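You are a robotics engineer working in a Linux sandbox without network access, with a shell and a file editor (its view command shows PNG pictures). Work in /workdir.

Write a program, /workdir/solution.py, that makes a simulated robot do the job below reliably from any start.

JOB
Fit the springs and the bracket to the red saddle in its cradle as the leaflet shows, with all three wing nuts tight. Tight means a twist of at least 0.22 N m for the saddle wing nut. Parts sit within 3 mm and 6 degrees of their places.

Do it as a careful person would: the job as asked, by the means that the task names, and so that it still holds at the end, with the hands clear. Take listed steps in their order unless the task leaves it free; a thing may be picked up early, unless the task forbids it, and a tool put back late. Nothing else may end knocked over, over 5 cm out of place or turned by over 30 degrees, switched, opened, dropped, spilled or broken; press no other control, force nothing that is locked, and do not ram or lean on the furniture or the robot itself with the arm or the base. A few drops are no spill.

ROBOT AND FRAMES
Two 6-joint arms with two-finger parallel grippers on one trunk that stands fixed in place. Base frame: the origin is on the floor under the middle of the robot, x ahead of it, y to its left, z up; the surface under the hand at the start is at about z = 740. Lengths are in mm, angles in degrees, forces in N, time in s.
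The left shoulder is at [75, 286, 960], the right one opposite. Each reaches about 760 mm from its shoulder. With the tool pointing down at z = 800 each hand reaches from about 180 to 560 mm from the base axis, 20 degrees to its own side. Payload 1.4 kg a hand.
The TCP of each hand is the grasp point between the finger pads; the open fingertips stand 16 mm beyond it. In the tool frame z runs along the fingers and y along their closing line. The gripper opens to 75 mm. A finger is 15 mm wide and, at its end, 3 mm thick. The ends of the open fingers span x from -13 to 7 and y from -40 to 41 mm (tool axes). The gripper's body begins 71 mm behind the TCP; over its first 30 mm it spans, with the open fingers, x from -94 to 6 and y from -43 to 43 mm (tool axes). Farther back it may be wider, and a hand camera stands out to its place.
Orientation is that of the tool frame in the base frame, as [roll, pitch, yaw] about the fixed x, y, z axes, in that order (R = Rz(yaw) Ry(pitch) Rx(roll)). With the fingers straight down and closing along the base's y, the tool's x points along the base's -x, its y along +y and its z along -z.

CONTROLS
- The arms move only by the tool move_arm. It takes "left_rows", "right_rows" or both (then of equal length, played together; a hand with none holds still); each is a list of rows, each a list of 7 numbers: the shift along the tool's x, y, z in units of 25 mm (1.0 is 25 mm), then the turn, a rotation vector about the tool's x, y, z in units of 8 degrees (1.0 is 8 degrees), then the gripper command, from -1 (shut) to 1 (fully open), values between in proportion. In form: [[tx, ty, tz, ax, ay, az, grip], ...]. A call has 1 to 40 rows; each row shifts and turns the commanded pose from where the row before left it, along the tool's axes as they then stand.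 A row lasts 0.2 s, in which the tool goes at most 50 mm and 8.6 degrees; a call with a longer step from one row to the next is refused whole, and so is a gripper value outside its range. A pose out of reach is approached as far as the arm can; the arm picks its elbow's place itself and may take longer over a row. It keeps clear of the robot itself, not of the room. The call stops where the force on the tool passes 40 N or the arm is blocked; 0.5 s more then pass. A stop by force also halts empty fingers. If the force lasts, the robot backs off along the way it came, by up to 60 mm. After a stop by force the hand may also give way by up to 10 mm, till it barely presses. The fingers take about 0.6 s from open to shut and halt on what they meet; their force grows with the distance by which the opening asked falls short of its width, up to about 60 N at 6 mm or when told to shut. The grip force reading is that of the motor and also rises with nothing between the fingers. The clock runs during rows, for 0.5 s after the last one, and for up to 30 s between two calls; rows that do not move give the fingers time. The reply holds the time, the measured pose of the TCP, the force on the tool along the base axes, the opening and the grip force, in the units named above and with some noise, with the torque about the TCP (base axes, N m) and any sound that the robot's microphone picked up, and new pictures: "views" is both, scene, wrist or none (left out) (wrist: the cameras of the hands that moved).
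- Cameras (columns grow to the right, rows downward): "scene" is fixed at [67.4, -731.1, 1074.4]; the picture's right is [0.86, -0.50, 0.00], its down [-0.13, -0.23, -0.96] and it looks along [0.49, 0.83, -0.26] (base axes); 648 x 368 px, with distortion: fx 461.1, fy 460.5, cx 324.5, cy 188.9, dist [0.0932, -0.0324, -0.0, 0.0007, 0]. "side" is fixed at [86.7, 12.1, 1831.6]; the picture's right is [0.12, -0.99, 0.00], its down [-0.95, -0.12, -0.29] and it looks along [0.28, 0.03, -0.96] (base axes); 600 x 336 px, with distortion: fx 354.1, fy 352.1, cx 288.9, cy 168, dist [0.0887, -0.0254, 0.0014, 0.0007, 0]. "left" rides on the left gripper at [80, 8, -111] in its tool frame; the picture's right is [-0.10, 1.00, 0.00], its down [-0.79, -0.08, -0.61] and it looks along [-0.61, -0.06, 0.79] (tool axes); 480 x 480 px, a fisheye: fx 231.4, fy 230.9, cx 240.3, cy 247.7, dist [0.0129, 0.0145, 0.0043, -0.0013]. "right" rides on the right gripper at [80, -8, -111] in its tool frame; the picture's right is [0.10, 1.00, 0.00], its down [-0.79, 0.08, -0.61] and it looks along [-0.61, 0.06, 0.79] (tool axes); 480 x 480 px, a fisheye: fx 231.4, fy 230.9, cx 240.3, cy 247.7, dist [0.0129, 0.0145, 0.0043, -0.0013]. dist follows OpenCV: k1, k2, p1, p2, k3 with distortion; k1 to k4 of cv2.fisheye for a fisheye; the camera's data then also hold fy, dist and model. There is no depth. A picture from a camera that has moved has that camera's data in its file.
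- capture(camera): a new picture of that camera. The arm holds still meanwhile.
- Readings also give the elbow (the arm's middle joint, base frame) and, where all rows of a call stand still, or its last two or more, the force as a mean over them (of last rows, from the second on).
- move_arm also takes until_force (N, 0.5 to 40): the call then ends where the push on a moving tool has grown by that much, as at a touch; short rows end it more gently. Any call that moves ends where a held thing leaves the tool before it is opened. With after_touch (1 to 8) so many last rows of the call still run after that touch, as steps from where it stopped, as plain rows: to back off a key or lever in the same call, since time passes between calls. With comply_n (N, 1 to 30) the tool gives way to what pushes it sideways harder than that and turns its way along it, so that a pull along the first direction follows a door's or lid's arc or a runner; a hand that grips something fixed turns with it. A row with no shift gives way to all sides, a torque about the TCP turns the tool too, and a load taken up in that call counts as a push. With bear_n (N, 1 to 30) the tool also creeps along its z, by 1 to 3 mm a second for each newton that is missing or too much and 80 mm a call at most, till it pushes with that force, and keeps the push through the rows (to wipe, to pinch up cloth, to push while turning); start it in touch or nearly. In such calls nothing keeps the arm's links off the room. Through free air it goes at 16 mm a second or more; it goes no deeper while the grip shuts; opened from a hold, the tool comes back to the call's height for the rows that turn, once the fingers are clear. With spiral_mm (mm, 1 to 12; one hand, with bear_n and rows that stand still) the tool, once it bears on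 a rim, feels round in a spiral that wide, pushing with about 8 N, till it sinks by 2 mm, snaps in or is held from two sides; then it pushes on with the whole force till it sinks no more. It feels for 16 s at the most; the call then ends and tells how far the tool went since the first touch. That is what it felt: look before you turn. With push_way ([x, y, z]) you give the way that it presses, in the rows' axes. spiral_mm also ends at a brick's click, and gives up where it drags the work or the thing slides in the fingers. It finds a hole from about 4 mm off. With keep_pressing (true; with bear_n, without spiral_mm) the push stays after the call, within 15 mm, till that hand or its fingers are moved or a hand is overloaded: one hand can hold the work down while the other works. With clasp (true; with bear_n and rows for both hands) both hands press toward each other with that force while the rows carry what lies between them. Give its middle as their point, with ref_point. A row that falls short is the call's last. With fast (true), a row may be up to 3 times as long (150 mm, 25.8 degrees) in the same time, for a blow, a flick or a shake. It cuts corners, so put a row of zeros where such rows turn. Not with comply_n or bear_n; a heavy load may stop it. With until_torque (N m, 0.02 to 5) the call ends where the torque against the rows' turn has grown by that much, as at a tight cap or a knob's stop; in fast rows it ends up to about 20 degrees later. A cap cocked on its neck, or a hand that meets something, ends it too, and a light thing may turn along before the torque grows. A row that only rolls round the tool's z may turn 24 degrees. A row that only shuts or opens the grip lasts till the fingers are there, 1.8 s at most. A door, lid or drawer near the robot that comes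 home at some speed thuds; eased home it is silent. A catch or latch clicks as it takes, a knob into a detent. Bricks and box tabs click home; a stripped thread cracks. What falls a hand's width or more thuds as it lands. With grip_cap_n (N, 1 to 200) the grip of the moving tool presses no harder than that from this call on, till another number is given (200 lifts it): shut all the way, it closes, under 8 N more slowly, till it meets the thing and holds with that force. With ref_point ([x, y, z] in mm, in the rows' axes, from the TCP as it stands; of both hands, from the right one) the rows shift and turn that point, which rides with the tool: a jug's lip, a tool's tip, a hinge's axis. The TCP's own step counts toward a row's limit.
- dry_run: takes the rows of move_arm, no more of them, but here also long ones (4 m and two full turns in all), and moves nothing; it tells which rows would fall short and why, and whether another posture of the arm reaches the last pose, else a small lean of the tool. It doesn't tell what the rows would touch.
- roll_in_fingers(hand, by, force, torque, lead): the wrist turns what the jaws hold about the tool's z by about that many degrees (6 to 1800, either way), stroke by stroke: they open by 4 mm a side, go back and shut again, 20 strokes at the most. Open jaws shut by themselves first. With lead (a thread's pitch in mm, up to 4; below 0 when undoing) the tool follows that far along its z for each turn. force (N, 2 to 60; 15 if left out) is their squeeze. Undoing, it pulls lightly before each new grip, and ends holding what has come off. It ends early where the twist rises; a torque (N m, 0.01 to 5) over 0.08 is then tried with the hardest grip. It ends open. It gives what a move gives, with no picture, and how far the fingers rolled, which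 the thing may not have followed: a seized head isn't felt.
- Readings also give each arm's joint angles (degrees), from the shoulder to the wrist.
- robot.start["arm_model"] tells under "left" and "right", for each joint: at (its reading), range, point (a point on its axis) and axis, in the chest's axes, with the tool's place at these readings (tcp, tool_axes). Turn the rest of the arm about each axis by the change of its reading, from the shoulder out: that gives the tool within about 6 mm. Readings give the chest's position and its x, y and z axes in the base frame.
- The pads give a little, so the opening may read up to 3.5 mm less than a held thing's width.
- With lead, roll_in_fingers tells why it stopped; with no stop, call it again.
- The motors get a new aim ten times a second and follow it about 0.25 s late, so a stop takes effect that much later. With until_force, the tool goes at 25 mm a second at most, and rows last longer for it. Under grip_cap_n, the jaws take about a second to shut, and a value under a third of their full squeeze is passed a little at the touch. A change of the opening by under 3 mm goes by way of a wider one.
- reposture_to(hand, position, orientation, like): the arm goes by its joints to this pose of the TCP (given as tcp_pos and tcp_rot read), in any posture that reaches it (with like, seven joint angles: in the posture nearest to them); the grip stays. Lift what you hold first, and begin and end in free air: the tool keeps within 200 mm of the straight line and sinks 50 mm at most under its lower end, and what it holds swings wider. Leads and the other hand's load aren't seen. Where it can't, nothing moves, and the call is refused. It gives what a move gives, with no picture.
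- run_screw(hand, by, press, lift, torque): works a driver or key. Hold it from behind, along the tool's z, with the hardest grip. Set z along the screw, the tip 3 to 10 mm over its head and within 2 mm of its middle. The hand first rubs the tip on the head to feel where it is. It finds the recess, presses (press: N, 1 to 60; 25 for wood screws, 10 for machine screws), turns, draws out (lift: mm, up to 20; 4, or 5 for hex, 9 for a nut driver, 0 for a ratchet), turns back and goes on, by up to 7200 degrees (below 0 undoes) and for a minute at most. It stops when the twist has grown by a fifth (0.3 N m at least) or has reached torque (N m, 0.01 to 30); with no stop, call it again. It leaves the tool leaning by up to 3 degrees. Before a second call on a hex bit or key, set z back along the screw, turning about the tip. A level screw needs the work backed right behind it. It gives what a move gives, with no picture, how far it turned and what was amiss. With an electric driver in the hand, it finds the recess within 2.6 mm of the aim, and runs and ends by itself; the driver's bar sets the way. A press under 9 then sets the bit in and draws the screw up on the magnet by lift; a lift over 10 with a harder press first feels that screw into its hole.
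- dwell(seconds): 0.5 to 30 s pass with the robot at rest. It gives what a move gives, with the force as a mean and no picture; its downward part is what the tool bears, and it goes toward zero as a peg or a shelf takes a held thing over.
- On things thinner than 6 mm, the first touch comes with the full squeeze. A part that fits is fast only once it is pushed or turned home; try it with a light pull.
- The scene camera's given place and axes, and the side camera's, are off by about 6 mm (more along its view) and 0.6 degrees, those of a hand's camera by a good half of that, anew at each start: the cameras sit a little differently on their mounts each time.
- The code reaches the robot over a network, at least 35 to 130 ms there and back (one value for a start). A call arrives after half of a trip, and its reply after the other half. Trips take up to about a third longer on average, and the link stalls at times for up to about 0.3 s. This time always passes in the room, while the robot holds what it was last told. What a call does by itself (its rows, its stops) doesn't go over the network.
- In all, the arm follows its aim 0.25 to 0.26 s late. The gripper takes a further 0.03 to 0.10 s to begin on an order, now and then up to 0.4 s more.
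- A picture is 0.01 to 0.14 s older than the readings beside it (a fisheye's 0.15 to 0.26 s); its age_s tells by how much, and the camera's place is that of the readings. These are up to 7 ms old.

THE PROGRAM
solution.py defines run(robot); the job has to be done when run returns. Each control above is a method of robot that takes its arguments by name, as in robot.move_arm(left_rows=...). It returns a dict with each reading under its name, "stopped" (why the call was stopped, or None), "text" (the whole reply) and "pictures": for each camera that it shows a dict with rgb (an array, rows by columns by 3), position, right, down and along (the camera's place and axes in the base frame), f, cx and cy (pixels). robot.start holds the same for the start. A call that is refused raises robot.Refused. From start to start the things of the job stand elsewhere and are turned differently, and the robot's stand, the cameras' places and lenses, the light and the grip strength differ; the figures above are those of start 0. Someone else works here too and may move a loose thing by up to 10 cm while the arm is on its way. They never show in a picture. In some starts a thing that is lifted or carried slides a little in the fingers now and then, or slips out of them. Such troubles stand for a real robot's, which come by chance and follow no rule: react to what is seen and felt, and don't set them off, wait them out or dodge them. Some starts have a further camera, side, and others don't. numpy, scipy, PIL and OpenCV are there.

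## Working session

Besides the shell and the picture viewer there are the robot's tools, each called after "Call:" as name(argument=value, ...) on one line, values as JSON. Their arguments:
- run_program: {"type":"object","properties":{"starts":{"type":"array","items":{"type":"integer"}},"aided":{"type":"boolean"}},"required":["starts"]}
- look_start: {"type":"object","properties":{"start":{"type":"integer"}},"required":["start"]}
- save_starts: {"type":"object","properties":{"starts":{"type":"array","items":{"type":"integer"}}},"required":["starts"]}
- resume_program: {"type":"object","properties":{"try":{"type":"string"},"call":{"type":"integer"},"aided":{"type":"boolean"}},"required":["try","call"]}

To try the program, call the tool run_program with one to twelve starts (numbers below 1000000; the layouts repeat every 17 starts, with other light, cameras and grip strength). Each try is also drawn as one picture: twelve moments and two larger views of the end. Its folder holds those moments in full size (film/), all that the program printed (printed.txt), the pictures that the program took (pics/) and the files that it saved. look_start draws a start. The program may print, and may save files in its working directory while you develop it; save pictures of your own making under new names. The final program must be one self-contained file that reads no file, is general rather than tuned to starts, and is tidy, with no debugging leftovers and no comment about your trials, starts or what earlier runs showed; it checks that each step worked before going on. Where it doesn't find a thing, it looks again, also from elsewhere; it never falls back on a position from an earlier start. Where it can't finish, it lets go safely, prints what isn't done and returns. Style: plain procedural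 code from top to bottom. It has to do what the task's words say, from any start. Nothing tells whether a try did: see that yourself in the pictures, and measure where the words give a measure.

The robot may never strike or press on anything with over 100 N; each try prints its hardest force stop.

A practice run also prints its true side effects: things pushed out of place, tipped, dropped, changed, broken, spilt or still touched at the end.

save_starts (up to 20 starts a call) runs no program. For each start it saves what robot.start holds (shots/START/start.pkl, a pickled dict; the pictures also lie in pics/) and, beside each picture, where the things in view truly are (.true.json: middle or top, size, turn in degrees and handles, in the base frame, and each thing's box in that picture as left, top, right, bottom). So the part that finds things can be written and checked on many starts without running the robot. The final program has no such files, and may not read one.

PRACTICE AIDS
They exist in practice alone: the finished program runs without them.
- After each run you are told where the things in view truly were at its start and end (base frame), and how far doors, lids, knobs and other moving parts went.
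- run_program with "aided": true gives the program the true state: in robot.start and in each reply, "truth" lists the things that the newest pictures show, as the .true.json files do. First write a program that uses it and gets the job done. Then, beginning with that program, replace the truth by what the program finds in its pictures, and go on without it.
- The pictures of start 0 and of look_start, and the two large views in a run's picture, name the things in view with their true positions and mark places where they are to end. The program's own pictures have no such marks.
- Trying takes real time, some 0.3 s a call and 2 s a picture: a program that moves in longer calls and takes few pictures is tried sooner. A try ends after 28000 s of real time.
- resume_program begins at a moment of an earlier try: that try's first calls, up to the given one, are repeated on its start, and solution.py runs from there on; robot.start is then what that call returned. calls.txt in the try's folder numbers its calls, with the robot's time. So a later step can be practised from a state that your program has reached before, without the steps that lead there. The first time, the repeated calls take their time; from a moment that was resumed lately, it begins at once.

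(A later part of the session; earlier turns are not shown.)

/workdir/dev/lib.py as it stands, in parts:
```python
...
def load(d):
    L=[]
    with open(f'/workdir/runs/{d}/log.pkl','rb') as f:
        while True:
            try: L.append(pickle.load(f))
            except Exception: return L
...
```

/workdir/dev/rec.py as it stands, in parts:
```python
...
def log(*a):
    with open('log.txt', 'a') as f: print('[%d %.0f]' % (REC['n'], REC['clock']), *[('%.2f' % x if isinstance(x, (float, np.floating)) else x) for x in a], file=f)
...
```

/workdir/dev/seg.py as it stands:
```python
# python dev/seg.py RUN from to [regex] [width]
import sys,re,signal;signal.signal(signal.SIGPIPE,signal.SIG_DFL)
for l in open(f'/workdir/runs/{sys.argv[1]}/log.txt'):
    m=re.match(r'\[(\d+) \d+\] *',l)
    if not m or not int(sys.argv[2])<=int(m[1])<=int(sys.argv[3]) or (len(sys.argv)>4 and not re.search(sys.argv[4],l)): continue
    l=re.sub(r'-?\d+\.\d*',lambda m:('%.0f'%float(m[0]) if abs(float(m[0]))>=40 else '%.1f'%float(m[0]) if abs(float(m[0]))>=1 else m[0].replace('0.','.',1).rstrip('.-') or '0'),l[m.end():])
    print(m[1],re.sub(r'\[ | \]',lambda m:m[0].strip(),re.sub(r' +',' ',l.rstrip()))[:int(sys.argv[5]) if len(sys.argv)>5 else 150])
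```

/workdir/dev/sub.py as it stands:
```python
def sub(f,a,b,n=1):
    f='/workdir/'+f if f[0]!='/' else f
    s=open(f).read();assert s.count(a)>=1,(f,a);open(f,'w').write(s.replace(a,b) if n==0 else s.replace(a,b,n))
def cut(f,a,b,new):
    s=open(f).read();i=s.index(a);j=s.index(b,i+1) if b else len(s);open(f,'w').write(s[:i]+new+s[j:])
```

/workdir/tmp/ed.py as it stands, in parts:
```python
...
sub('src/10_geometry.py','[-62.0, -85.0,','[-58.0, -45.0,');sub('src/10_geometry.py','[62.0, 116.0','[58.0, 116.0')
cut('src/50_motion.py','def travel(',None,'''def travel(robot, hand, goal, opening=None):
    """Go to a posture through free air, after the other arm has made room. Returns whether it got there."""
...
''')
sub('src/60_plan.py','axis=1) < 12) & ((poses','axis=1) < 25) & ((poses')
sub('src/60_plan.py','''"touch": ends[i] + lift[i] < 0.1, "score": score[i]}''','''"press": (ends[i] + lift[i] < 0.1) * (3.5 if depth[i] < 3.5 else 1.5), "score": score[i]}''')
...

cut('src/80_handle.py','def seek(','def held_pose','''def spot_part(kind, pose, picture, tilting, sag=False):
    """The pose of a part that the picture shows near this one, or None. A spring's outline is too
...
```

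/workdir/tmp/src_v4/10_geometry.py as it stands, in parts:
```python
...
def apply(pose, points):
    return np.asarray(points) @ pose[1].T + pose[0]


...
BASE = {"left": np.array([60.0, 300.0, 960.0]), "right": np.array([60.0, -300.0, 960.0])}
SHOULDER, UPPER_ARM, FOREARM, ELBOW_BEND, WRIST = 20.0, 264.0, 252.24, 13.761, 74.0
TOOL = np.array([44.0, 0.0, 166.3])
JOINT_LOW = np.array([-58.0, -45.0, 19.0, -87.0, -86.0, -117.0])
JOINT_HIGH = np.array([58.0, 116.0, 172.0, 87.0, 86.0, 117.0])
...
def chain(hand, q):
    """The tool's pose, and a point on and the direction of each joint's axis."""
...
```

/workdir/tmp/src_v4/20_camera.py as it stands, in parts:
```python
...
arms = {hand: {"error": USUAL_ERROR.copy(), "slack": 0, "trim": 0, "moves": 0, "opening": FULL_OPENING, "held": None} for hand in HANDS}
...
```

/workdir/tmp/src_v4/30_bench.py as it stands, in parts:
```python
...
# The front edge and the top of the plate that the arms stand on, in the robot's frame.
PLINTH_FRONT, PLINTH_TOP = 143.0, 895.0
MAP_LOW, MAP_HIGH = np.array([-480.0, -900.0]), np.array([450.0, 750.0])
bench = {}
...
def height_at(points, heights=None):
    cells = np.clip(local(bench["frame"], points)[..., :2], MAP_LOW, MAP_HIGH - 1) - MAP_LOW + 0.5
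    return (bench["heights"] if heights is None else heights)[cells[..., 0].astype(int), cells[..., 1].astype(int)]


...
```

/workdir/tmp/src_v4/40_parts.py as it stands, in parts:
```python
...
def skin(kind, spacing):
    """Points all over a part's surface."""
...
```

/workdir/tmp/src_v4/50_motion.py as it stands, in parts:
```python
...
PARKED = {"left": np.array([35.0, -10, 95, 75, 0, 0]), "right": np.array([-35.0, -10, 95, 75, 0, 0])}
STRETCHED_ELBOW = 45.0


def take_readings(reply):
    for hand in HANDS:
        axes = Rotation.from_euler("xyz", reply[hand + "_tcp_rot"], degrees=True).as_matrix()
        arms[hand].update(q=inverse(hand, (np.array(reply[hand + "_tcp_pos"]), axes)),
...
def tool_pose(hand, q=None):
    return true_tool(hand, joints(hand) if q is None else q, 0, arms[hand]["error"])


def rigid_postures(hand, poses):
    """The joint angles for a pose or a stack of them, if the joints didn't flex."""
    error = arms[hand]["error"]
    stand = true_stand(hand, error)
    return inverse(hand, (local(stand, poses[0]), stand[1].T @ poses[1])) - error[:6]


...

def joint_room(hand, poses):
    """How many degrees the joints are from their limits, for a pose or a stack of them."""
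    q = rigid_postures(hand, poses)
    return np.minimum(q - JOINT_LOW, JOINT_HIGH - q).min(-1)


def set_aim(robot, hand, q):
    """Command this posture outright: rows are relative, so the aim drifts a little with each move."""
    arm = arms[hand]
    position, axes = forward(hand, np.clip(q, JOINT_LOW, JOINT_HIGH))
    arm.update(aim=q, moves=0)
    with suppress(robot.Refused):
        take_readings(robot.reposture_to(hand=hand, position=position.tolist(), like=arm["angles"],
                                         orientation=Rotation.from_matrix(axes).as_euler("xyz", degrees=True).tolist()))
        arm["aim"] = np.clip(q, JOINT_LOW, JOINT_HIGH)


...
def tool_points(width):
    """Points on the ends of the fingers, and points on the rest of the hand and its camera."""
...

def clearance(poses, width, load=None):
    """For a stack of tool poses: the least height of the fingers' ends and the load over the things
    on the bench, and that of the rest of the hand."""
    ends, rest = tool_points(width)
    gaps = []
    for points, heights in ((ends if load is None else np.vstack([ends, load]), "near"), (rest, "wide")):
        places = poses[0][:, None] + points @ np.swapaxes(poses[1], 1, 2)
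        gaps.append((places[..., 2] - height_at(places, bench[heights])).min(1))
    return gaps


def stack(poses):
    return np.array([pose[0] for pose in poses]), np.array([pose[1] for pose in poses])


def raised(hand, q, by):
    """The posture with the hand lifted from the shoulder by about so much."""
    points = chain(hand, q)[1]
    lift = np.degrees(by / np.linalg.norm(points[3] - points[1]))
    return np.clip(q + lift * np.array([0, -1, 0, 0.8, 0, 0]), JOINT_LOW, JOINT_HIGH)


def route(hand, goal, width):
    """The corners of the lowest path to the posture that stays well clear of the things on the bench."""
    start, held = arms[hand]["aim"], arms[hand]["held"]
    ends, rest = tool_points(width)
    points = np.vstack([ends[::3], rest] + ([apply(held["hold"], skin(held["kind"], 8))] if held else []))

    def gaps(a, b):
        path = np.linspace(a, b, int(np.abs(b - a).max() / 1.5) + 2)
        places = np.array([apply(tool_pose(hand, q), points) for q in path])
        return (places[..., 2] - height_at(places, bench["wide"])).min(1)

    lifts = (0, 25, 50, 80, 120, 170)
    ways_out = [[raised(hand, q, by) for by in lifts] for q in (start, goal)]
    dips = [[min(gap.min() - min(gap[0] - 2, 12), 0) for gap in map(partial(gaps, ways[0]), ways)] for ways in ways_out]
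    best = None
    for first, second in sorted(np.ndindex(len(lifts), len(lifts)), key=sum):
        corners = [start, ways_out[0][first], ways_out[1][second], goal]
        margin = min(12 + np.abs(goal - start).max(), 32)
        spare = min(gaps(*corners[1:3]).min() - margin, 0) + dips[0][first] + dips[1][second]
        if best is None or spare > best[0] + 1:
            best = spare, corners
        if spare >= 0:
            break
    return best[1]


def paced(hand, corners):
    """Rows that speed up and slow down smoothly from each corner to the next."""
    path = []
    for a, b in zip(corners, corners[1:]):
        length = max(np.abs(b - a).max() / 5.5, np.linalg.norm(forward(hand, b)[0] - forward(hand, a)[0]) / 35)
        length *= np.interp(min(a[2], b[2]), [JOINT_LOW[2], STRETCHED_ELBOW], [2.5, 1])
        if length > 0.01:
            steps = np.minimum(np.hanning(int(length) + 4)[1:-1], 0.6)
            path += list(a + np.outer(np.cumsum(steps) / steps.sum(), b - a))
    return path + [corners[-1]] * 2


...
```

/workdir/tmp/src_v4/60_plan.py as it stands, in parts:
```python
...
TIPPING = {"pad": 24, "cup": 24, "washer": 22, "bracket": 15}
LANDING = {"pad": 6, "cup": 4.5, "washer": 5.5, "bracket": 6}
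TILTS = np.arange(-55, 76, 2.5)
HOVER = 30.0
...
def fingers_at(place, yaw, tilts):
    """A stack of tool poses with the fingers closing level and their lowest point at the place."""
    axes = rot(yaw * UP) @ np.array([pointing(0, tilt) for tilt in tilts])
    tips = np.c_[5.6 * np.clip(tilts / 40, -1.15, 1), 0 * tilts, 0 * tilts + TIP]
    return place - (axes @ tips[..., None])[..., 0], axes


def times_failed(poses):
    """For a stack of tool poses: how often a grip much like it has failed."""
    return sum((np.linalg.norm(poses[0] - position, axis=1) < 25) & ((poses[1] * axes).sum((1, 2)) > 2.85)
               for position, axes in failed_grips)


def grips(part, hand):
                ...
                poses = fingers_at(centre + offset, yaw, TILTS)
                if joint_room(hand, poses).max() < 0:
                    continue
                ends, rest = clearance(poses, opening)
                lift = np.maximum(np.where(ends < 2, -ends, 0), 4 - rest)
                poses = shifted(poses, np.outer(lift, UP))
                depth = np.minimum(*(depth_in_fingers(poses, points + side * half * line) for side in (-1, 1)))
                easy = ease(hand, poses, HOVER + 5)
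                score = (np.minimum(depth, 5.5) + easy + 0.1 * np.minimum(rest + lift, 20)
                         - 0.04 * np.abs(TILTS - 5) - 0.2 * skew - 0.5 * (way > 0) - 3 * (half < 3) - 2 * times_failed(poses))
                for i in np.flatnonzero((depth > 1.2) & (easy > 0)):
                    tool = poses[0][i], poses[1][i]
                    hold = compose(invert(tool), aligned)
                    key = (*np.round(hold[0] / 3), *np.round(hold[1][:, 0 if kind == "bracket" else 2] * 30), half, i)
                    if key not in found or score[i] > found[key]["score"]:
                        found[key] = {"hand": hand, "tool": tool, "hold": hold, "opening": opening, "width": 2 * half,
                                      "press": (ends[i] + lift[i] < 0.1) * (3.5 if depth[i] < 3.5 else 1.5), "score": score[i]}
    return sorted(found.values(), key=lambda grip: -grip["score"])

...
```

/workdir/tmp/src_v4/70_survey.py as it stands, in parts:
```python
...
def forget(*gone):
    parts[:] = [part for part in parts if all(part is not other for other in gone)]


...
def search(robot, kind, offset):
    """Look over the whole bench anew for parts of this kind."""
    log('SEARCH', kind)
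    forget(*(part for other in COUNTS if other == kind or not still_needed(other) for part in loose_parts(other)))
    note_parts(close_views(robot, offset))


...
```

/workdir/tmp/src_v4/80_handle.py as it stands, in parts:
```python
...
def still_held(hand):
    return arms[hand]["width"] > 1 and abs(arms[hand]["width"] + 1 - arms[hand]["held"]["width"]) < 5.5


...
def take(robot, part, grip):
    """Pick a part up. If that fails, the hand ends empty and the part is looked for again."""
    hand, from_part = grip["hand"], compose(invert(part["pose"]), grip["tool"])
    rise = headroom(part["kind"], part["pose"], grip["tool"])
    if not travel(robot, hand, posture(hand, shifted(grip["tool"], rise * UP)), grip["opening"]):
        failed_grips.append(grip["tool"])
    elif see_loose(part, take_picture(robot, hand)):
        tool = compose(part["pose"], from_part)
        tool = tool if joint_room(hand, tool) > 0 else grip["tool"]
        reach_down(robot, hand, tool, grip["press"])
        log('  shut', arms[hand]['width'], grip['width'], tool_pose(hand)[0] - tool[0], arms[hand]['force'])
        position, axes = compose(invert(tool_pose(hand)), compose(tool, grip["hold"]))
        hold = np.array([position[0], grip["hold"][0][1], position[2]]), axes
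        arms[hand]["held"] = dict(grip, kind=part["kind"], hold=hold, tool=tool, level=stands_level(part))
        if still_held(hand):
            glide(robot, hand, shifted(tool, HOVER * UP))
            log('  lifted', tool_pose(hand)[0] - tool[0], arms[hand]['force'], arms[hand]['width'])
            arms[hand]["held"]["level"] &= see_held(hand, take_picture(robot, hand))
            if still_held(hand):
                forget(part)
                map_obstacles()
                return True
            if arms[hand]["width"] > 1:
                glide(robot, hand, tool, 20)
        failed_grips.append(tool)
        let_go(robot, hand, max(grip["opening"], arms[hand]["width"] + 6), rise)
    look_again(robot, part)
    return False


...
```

View /workdir/tmp/a.png

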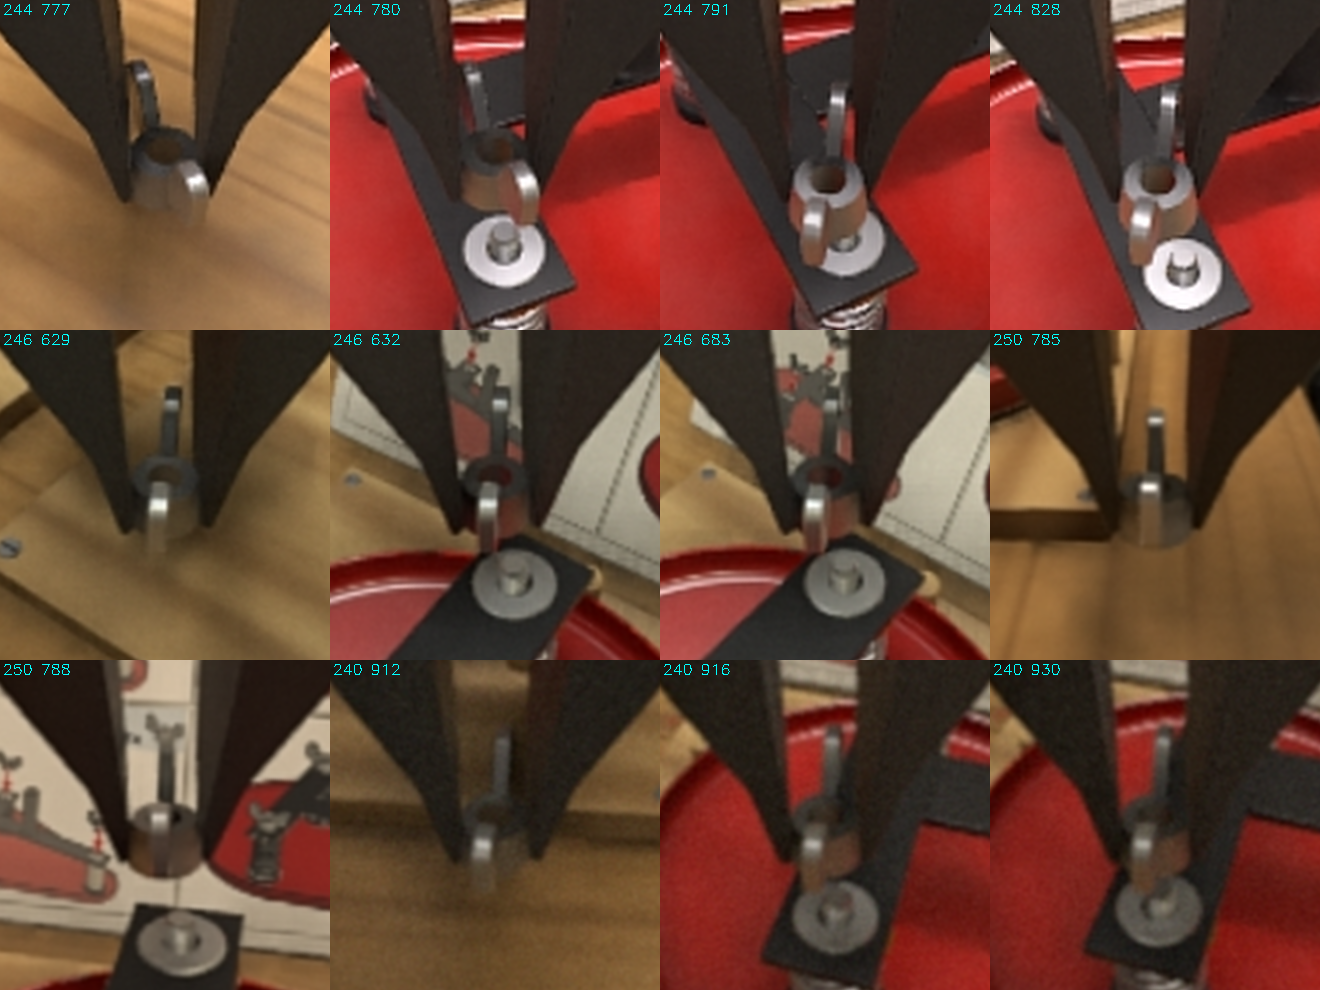

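```bash
cd /workdir; export OMP_NUM_THREADS=1 OPENBLAS_NUM_THREADS=1; cat > tmp/ed1.py <<'E'
import sys;sys.path.insert(0,'dev')
from sub import sub,cut
import inspect;print(inspect.getsource(sub),inspect.getsource(cut))
E
python tmp/ed1.py; python dev/seg.py 015_start240 550 690 'PLAN|LOOK|found|spot|shut|lifted|SEARCH|FITTED|down' 150; python dev/seg.py 015_start254 458 610 'PLAN|LOOK|found|spot|shut|lifted|SEARCH|FITTED|down' 150
```

```text
def sub(f,a,b,n=1):
    f='/workdir/'+f if f[0]!='/' else f
    s=open(f).read();assert s.count(a)>=1,(f,a);open(f,'w').write(s.replace(a,b) if n==0 else s.replace(a,b,n))
 def cut(f,a,b,new):
    s=open(f).read();i=s.index(a);j=s.index(b,i+1) if b else len(s);open(f,'w').write(s[:i]+new+s[j:])

550 FITTED washer 0 1.1 TRUE [-2, -2, 1] z813 t0/0
550 PLAN washer 1 [552 -202 750] tilt .00 right grip 5.8 lean 32.5 w 22 True 7.1
553 spot washer [1.8 -.69 -.31] [0 0 0] sup .75 TRUE [-5, 1, 0] z749 t0/0
560 down [1.8 .22 -.16] [1.1 -1.4 5.7] trim [.21 .3 -.5 .2 -.21 .09]
562 shut .00 22 [1.5 -.29 .06] [-.7 -1.4 3.8]
565 LOOK [553 -203 750]
575 found washer [499 -283 750] tilt .00 sup .75 area 76
575 PLAN washer 1 [499 -283 750] tilt .00 right grip 5.8 lean 32.5 w 22 True 7.2
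578 spot washer [1.1 -1.2 .67] [0 0 0] sup .74 TRUE [-5, 0, -1] z749 t0/0
586 down [-.38 -.08 -.96] [-2.5 .6 6.9] trim [-.18 .07 .02 .12 .01 -.06]
588 shut .00 22 [-1.4 -.38 -.67] [1.0 -.2 3.8]
591 LOOK [500 -284 751]
601 found washer [510 -346 741] tilt .00 sup .31 area 151
601 found nut [404 -316 767] tilt 127 sup .33 area 56
601 PLAN washer 1 [510 -346 741] tilt .00 right grip 5.8 lean 32.5 w 22 True 7.1
601 LOOK [510 -346 741]
609 found washer [508 -345 741] tilt .00 sup .51 area 152
609 found nut [399 -374 752] tilt .00 sup .70 area 105
609 PLAN washer 1 [508 -345 741] tilt .00 right grip 5.8 lean 32.5 w 22 True 7.1
611 spot washer [-.11 -.34 .04] [0 0 0] sup .87 TRUE [-5, 1, 0] z740 t0/0
618 down [.41 -.16 -.14] [-2.1 .4 4.8] trim [-.06 .07 .1 -.12 0 -.16]
620 shut 19.1 22 [.33 .07 .06] [-.4 -.2 4.0]
621 lifted [-2.9 -.11 24.5] [-.2 -.3 -1.2] 19.1
622 spot washer [-.33 -.91 1.1] [0 0 0] sup .60 TRUE [-5, 0, -3] z762 t6/1
627 spot washer [-.28 .07 -.15] [0 0 0] sup .78 TRUE [-2, 0, 1] z828 t25/21
641 FITTED washer 1 1.7 TRUE [0, 1, 1] z813 t0/0
641 SEARCH washer
684 found washer [588 -64 753] tilt .00 sup .57 area 177
684 PLAN washer 2 [588 -64 753] tilt .00 right grip 5.8 lean 32.5 w 22 True 9.3
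687 spot washer [.99 -.24 -.06] [0 0 0] sup .69 TRUE [-5, 0, 0] z752 t0/0
458 FITTED bracket 2 1.8 TRUE [-3, 0, 1] z809 t0/0
458 PLAN washer 0 [418 -168 756] tilt 2.6 right grip 10.2 lean 5.0 w 22 False 8.3
458 LOOK [418 -168 756]
469 found washer [418 -167 758] tilt .00 sup .55 area 200
469 PLAN washer 0 [418 -167 758] tilt .00 right grip 11.1 lean 2.5 w 22 False 8.4
472 spot washer [.15 -.56 .06] [0 0 0] sup .85 TRUE [-1, 0, 0] z757 t0/0
476 down [-1.6 -.86 -3.7] [-.4 -.9 1.2] trim [.04 -.02 -.13 .13 -.01 .08]
478 shut 31.4 22 [.02 -.25 -3.6] [1.3 -.2 1.3]
481 LOOK [418 -168 758]
491 found washer [418 -168 758] tilt .00 sup .52 area 201
491 PLAN washer 0 [418 -168 758] tilt .00 right grip 11.1 lean 2.5 w 22 False 8.3
493 spot washer [-.17 -.66 -.16] [0 0 0] sup .74 TRUE [-1, 0, 0] z757 t0/0
497 down [-.78 -.72 -3.7] [-.4 0 2.3] trim [.13 .24 -.29 .32 .13 .09]
499 shut 32.0 22 [-.43 -.62 -3.5] [.1 -.4 1.1]
502 LOOK [418 -168 758]
512 found washer [418 -167 758] tilt .00 sup .49 area 206
512 PLAN washer 0 [418 -167 758] tilt .00 right grip 10.2 lean 5.0 w 22 False 8.2
514 spot washer [.18 -.62 -.15] [0 0 0] sup .85 TRUE [-1, 0, 0] z757 t0/0
517 down [-.17 -.6 .16] [-1.2 -1.1 .6] trim [.23 .07 -.13 .03 .26 .22]
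519 shut 31.7 22 [.05 -.56 .21] [-2.6 -2.1 1.7]
522 LOOK [418 -168 758]
532 found washer [418 -168 758] tilt .00 sup .46 area 203
532 PLAN washer 0 [418 -168 758] tilt .00 right grip 10.2 lean 5.0 w 22 False 8.2
534 spot washer [-.66 -.39 -.22] [0 0 0] sup .81 TRUE [0, 0, 0] z757 t0/0
537 down [-.67 .05 -.29] [.3 .1 .1] trim [.19 .24 -.3 .23 .17 .25]
539 shut 19.5 22 [-1.8 1.2 -.1] [.1 0 1.2]
540 lifted [-2.9 .73 3.0] [-.3 .4 -17.4] 19.5
541 spot washer [.15 .17 .17] [1.7 -1.8 -.02] sup .65 TRUE [1, 0, -3] z757 t1/2
547 LOOK [382 -11.4 756]
557 found washer [383 -12.9 753] tilt .00 sup .61 area 225
557 PLAN washer 0 [383 -12.9 753] tilt .00 left grip 5.7 lean 5.0 w 22 True 9.9
560 spot washer [-.69 -.8 -.11] [0 0 0] sup .77 TRUE [-1, 1, 0] z752 t0/0
564 down [.13 .47 -.22] [-.5 1.8 3.5] trim [-.15 -.01 .19 -.05 -.21 .14]
566 shut 19.5 22 [.37 .05 -.19] [.5 .1 2.6]
567 lifted [-2.3 2.0 24.9] [-.4 -.2 -.7] 19.5
568 spot washer [1.1 1.3 .7] [0 0 0] sup .58 TRUE [1, 1, -1] z776 t1/1
571 spot washer [.4 .08 .05] [0 0 0] sup .73 TRUE [-1, 1, -1] z830 t21/22
585 FITTED washer 0 1.6 TRUE [-1, -1, 1] z813 t0/0
585 PLAN washer 1 [467 -123 750] tilt .00 left grip 3.9 lean 32.5 w 22 True 7.5
587 spot washer [-.21 .65 -.23] [0 0 0] sup .80 TRUE [-1, 0, 0] z749 t0/0
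591 down [.07 .38 -.26] [-1.2 .5 5.2] trim [0 .23 -.21 .05 -.08 .04]
593 shut .00 22 [-1.4 2.7 -.14] [-1.1 .9 3.6]
596 LOOK [467 -123 750]
606 found washer [462 -134 750] tilt .00 sup .46 area 207
606 found nut [367 -146 760] tilt .00 sup .67 area 131
606 PLAN washer 1 [462 -134 750] tilt .00 left grip 3.5 lean 32.5 w 22 True 7.1
610 spot washer [-.23 .78 -.27] [0 0 0] sup .74 TRUE [-1, -1, 0] z749 t0/0
```

```bash
cd /workdir; cat > dev/takes.py <<'E'
import sys,re,glob,numpy as np,collections
def vec(l,i=1): return np.array(re.findall(r'\[([^\]]*)\]',l)[i].replace(',',' ').split(),float)
R=collections.defaultdict(list)
for d in sorted(sum((glob.glob(f'runs/{a}*') for a in sys.argv[1:]),[])):
    for l in open(d+'/log.txt'):
        if 'PLAN' in l and 'lean' in l: kind=l.split()[3];lean=float(re.search(r'lean (\S+)',l)[1]);tilt=float(re.search(r'tilt (\S+)',l)[1]);pos=vec(l);direct='True' in l
        if '  down' in l: down=vec(l);f=vec(l,2)
        if '  shut' in l:
            w,w0=map(float,l.split()[3:5]);ok=w>1 and abs(w+1-w0)<5.5;R[kind].append(ok)
            if not ok or (kind=='washer' and abs(lean)>10): print(d[-3:],l.split()[0][1:],kind,pos.round(),'t%d'%tilt,'lean',lean,'D'*direct,w,w0,'ok' if ok else 'FAIL',down.round(1),f,vec(l).round(1))
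print({k:(sum(v),len(v)) for k,v in R.items()})
E
python dev/takes.py 012 013 015
```

```text
103 547 spring [ 700. -192.  760.] t0 lean 42.5 D 0.0 28.0 FAIL [ 0.2 -0.1  0.6] [ 1.3  0.2 -0.3] [-0.2 -0.2  0.2]
103 1319 washer [ 524. -209.  750.] t0 lean 42.5 D 19.0 22.0 ok [2.7 0.4 1.1] [0.4 1.1 4.1] [1.7 0.  1.6]
103 1422 washer [ 400. -183.  750.] t0 lean 32.5 D 0.0 22.0 FAIL [ 2.2 -2.1  1. ] [-2.1  3.1  2.2] [ 2.  -3.   1.4]
103 1993 washer [ 569. -147.  750.] t0 lean 42.5 D 19.0 22.0 ok [-0.4  0.8  0.7] [ 0.5 -1.   3.1] [-0.8  0.7  1. ]
103 2098 washer [ 397. -183.  750.] t0 lean 32.5 D 19.0 22.0 ok [-0.4 -0.   1.1] [1.3 0.5 4.2] [-1.1 -0.1  1.3]
106 690 pad [493.  76. 765.] t0 lean -10.0  12.7 32.0 FAIL [-1.8  0.3  0.8] [0.6 1.2 5.8] [ 9.7 -2.1  1.6]
106 2138 cup [350. 538. 745.] t0 lean 5.0 D 0.0 31.0 FAIL [3.9 3.2 1.4] [-1.1 -2.   7.5] [9.8 8.1 1.9]
210 496 washer [ 396. -120.  757.] t41 lean 22.5  20.1 22.0 ok [-1.2  0.3  0.8] [-1.8 -0.3  9.3] [-1.2  0.5  1.5]
210 553 washer [488. -67. 750.] t0 lean 32.5 D 19.2 22.0 ok [ 0.2 -0.2  1. ] [-0.8 -1.1  4.7] [-1.  -0.6  1.3]
217 770 washer [ 408. -157.  750.] t0 lean 32.5 D 0.0 22.0 FAIL [ 1.3 -1.3  3.2] [-0.2  1.8  4.7] [ 1.1 -1.6  3.6]
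217 796 washer [ 411. -107.  750.] t0 lean 32.5 D 0.0 22.0 FAIL [-0.6 -0.4  2.8] [-1.2  3.3  5. ] [-1.6  0.2  3.2]
217 820 washer [ 399. -121.  750.] t0 lean 32.5 D 0.0 22.0 FAIL [ 1.2 -3.   3. ] [-1.2  0.3  4.2] [ 2.3 -4.   3.9]
217 853 washer [417. -80. 753.] t4 lean 25.0  19.3 22.0 ok [ 1.  -0.8  2.2] [-1.3  2.4  5. ] [ 1.4 -1.2  2.7]
217 879 washer [392. 357. 741.] t0 lean 32.5 D 18.7 22.0 ok [-0.7 -0.3  1.4] [-0.5  0.1  7. ] [-0.9 -0.3  1.7]
217 957 washer [ 417. -131.  750.] t0 lean 32.5 D 19.1 22.0 ok [1.4 0.4 3. ] [-0.6 -0.5  6.8] [1.1 0.4 3.7]
218 74 pad [270. 190. 746.] t0 lean 5.0 D 17.3 32.0 FAIL [ 0.2 -0.   4.7] [-0.7 -0.3  0.5] [ 0.1  0.1 12.1]
218 628 washer [344.  -4. 757.] t40 lean 25.0  20.5 22.0 ok [ 0.3 -1.   3.3] [-1.6  1.5  7.3] [ 0.4 -1.3  3.8]
218 654 washer [289. 541. 741.] t0 lean 5.0 D 0.0 22.0 FAIL [0.8 0.8 2.6] [0.1 1.  8.8] [0.4 0.5 3. ]
220 393 cup [ 296. -195.  745.] t0 lean 22.5 D 0.0 31.0 FAIL [-0.9  0.7 31.5] [-0.8 -0.3  0. ] [-0.9  0.8 31.5]
240 529 washer [384. -36. 741.] t0 lean 32.5 D 19.1 22.0 ok [ 0.2 -0.3  0.5] [-2.8  1.5  4.5] [0.1 0.  0.4]
240 562 washer [ 552. -202.  750.] t0 lean 32.5 D 0.0 22.0 FAIL [ 1.8  0.2 -0.2] [ 1.1 -1.4  5.7] [ 1.5 -0.3  0.1]
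240 588 washer [ 499. -283.  750.] t0 lean 32.5 D 0.0 22.0 FAIL [-0.4 -0.1 -1. ] [-2.5  0.6  6.9] [-1.4 -0.4 -0.7]
240 620 washer [ 508. -345.  741.] t0 lean 32.5 D 19.1 22.0 ok [ 0.4 -0.2 -0.1] [-2.1  0.4  4.8] [0.3 0.1 0.1]
240 695 washer [588. -64. 753.] t0 lean 32.5 D 19.1 22.0 ok [ 0.9 -0.2 -0.9] [-2.4 -1.8  3.2] [ 1.2  0.  -0.7]
247 529 washer [ 533. -198.  750.] t0 lean 32.5 D 19.0 22.0 ok [1.9 1.  1.1] [ 0.1 -1.   6.3] [1.7 0.8 1. ]
250 639 washer [ 385. -110.  741.] t0 lean 32.5 D 0.0 22.0 FAIL [-0.3  0.9  0.1] [-0.8  1.5  6.8] [-1.5  1.1  0.6]
250 683 washer [394. 253. 741.] t0 lean 32.5 D 19.2 22.0 ok [0.5 0.1 0.7] [-2.6  0.1  6.3] [1.3 0.4 1.3]
250 711 washer [ 462. -221.  750.] t0 lean 32.5 D 19.2 22.0 ok [-1.   0.3  0.8] [-1.7 -0.8  5.8] [-0.5 -0.3  1.1]
254 478 washer [ 418. -167.  758.] t0 lean 2.5  31.4 22.0 FAIL [-1.6 -0.9 -3.7] [-0.4 -0.9  1.2] [ 0.  -0.2 -3.6]
254 499 washer [ 418. -168.  758.] t0 lean 2.5  32.0 22.0 FAIL [-0.8 -0.7 -3.7] [-0.4  0.   2.3] [-0.4 -0.6 -3.5]
254 519 washer [ 418. -167.  758.] t0 lean 5.0  31.7 22.0 FAIL [-0.2 -0.6  0.2] [-1.2 -1.1  0.6] [ 0.  -0.6  0.2]
254 593 washer [ 467. -123.  750.] t0 lean 32.5 D 0.0 22.0 FAIL [ 0.1  0.4 -0.3] [-1.2  0.5  5.2] [-1.4  2.7 -0.1]
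254 616 washer [ 462. -134.  750.] t0 lean 32.5 D 19.1 22.0 ok [ 1.4 -0.5 -0.2] [-0.7  0.5  8.2] [ 0.7 -0.  -0.4]
{'pad': (136, 138), 'spring': (73, 74), 'spacer': (26, 26), 'cup': (62, 64), 'bracket': (25, 25), 'washer': (70, 82), 'nut': (52, 52)}
```

```bash
cd /workdir; export OMP_NUM_THREADS=1 OPENBLAS_NUM_THREADS=1; cat > tmp/ed1.py <<'E'
import sys;sys.path.insert(0,'dev')
from sub import sub,cut
f='src/30_bench.py'
sub(f,"PLINTH_FRONT, PLINTH_TOP = 143.0, 895.0","PLINTH_FRONT, PLINTH_TOP = 151.0, 854.0")
f='src/50_motion.py'
sub(f,"STRETCHED_ELBOW = 45.0\n","""STRETCHED_ELBOW = 45.0
# The hand's outermost points, and how far they have to stay from the plinth and from the arm's own middle line.
HAND_CORNERS = np.array([(x, side * y, z) for x, y, z in ((80, 6, -129), (-81, 45, -59), (-4, 31, -2), (-5, 47, -54))
                         for side in (-1, 1)])
PLINTH_BERTH, ARM_BERTH = 36.0, 72.0
""")
cut(f,"def joint_room","def set_aim",'''def body_gap(q):
    """For a stack of postures: how much nearer the hand may come to the robot's own body."""
    pitch = np.cumsum(q[:, 1:4], axis=1) - [0, ELBOW_BEND, 0]
    links = np.sin(np.radians(pitch[..., None] + [0, 0, 90])) * [1, 0, 1]
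    tool = Rotation.from_euler("YXZ", np.c_[pitch[:, 2], q[:, 4:]], degrees=True).as_matrix()
    points = ([UPPER_ARM, FOREARM, WRIST] @ links)[:, None] + (TOOL + HAND_CORNERS) @ np.swapaxes(tool, 1, 2)
    off_upper_arm = points - np.maximum((points * links[:, :1]).sum(2, keepdims=True), 0) * links[:, :1]
    out, side, up = np.moveaxis(points + [SHOULDER, 0, 0], 2, 0)
    arm = np.minimum(np.linalg.norm(off_upper_arm, axis=2), np.linalg.norm([out, side, np.maximum(up, 0)], axis=0))
    ahead = out * np.cos(np.radians(q[:, :1])) - side * np.sin(np.radians(q[:, :1]))
    x, _, z = BASE["left"]
    plinth = np.hypot(np.maximum(x + ahead - PLINTH_FRONT, 0), np.maximum(z + up - PLINTH_TOP, 0))
    return np.minimum(arm - ARM_BERTH, plinth - PLINTH_BERTH).min(1)


def joint_room(hand, poses):
    """For a stack of poses: about how many degrees the joints are from their limits and the hand from the body."""
    q = rigid_postures(hand, poses)
    room = np.minimum(q - JOINT_LOW, JOINT_HIGH - q).min(1)
    folded = (room > 0) & (q[:, 2] > 100)
    if folded.any():
        room[folded] = np.minimum(room[folded], body_gap(q[folded]) / 1.5)
    return room


''')
cut(f,"def clearance","def stack",'''def height_over(poses, points, heights):
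    """For a stack of tool poses: the least height of these points of the tool over a height map."""
    places = poses[0][:, None] + points @ np.swapaxes(poses[1], 1, 2)
    return (places[..., 2] - height_at(places, heights)).min(1)


def clearance(poses, width):
    """For a stack of tool poses: the least height of the fingers' ends over the things on the bench,
    and that of the rest of the hand."""
    ends, rest = tool_points(width)
    return height_over(poses, ends, bench["near"]), height_over(poses, rest, bench["wide"])


''')
cut(f,"def raised","def paced",'''def raised(hand, q, by):
    """The posture with the hand lifted from the shoulder by about so much. A folded arm also opens."""
    points = chain(hand, q)[1]
    lift, opens = np.degrees(by / np.linalg.norm(points[3] - points[1])), np.interp(q[2], [115, 145], [0, 0.6])
    return np.clip(q + lift * np.array([0, opens / 2 - 1, -opens, 0.8 + opens / 2, 0, 0]), JOINT_LOW, JOINT_HIGH)


def route(hand, goal, width):
    """The corners of the lowest path to the posture that stays well clear of the things on the bench
    and of the robot's body."""
    start, held = arms[hand]["aim"], arms[hand]["held"]
    ends, rest = tool_points(width)
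    points = np.vstack([ends[::3], rest] + ([apply(held["hold"], skin(held["kind"], 8))] if held else []))

    def shortfall(a, b, margin=None):
        path = np.linspace(a, b, int(np.abs(b - a).max() / 1.5) + 2)
        over, beside = height_over(stack([tool_pose(hand, q) for q in path]), points, bench["wide"]), body_gap(path)
        margin = margin or min(over[0] - 2, 12)
        return max(margin - over.min(), 0) + 3 * max(min(body_gap(np.array([start, goal])).min() - 1, 4) - beside.min(), 0)

    lifts = (0, 25, 50, 80, 120, 170)
    ways_out = [[raised(hand, q, by) for by in lifts] for q in (start, goal)]
    dips = [[shortfall(ways[0], way) for way in ways] for ways in ways_out]
    best = None
    for first, second in sorted(np.ndindex(len(lifts), len(lifts)), key=sum):
        corners = [start, ways_out[0][first], ways_out[1][second], goal]
        lack = shortfall(*corners[1:3], min(12 + np.abs(goal - start).max(), 32)) + dips[0][first] + dips[1][second]
        if best is None or lack < best[0] - 1:
            best = lack, corners
        if lack == 0:
            break
    return best[1]


''')
f='src/60_plan.py'
sub(f,'LANDING = {"pad": 6, "cup": 4.5, "washer": 5.5, "bracket": 6}','LANDING = {"pad": 6, "cup": 5.5, "washer": 5.5, "bracket": 6}')
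sub(f,"5.6 * np.clip(tilts / 40, -1.15, 1)","5.6 * np.tanh(tilts / 22)")
sub(f,"""                score = (np.minimum(depth, 5.5) + easy + 0.1 * np.minimum(rest + lift, 20)
                         - 0.04 * np.abs(TILTS - 5) - 0.2 * skew - 0.5 * (way > 0) - 3 * (half < 3) - 2 * times_failed(poses))
""","""                in_the_way = np.clip(-height_over(poses, tool_points(2 * half)[0], bench["near"]), 0, 8)
                by_a_corner = np.clip(np.abs(TILTS) - 8, 0, 25) * (depth < 2.1)
                score = (np.minimum(depth, 5.5) + easy + 0.1 * np.minimum(rest + lift, 20) - 0.04 * np.abs(TILTS - 5)
                         - 0.2 * skew - 0.5 * (way > 0) - 3 * (half < 3) - in_the_way - 0.3 * by_a_corner
                         - 2 * times_failed(poses))
""")
f='src/80_handle.py'
sub(f,"joint_room(hand, tool) > 0","joint_room(hand, stack([tool]))[0] > 0")
sub(f,"""            if still_held(hand):
                forget(part)""","""            if still_held(hand) and tool_pose(hand)[0][2] > tool[0][2] + HOVER / 3:
                forget(part)""")
E
python tmp/ed1.py; grep -n "clearance(.*,.*,.*)" src/*.py | head; cat > tmp/d13.py <<'E'
import sys; sys.path.insert(0,'dev')
from lib import *
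OK,B=pickle.load(open('tmp/dry.pkl','rb'))
print(np.percentile(body_gap(np.array([b for a,b,k in B])),[1,50,99,100]),(body_gap(OK)>0).mean())
t=time.time();[body_gap(OK[:30]) for i in range(1000)];print(time.time()-t)
E
python tmp/d13.py; (python dev/t_plan.py 015_start248 015_start240 015_start250 & python dev/t_plan.py 015_start241 015_start254 015_start238; wait)
```

```text
src/60_plan.py:71:    ends, rest = clearance((poses[0][near], poses[1][near]), opening)
src/70_survey.py:142:    choices = choices[np.minimum(*clearance((poses[0][choices], poses[1][choices]), FULL_OPENING)) > 18]
[-33.9  -10.72  -3.46   7.32] 0.942647611884167
0.19119691848754883
start248 L10 5 49s pad1: B454; pad2: B447; spr0: B444; spr1: B444; was2: B444
start241 L3 9 77s pad2: B443; spr0: B443; spr1: B443; cup0: B443; cup1: B443; was1: B458; was2: B458; nut0: B467; nut1: B467; nut2: rake rake rake rake rake rake rake LIVELOCK
start240 L2 9 79s spr0: B560; spa2: B369; cup1: B560; bra2: T800; was0: T467; was1: T467; nut0: T467; nut1: T467; nut2: B340
start254 L16 7 68s pad1: B496; spr0: C447; spr1: none; spa2: T445; cup0: C447; was0: C447; was1: C447; nut1: B485
start250 L12 4 54s pad2: rake B408; spr1: C497; was0: T523; was1: T523
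start238 L0 10 74s pad2: B469; spr0: B469; spr1: B469; spa2: B469; cup1: B469; was0: B467; was1: B467; was2: B467; nut0: B467; nut1: B467
```

```bash
cd /workdir && ls && wc -l src/* && cat dev/mk.sh
```

```text
__pycache__
dev
pics
runs
shots
solution.py
src
start0
tmp
   129 src/10_geometry.py
   333 src/20_camera.py
    92 src/30_bench.py
   150 src/40_parts.py
   258 src/45_finding.py
   280 src/50_motion.py
   280 src/60_plan.py
   184 src/70_survey.py
   153 src/80_handle.py
   295 src/85_fit.py
    70 src/90_job.py
  2224 total
#!/bin/bash
cd /workdir; cat src/*.py dev/rec.py "$@" > solution.py; python -m py_compile solution.py
```

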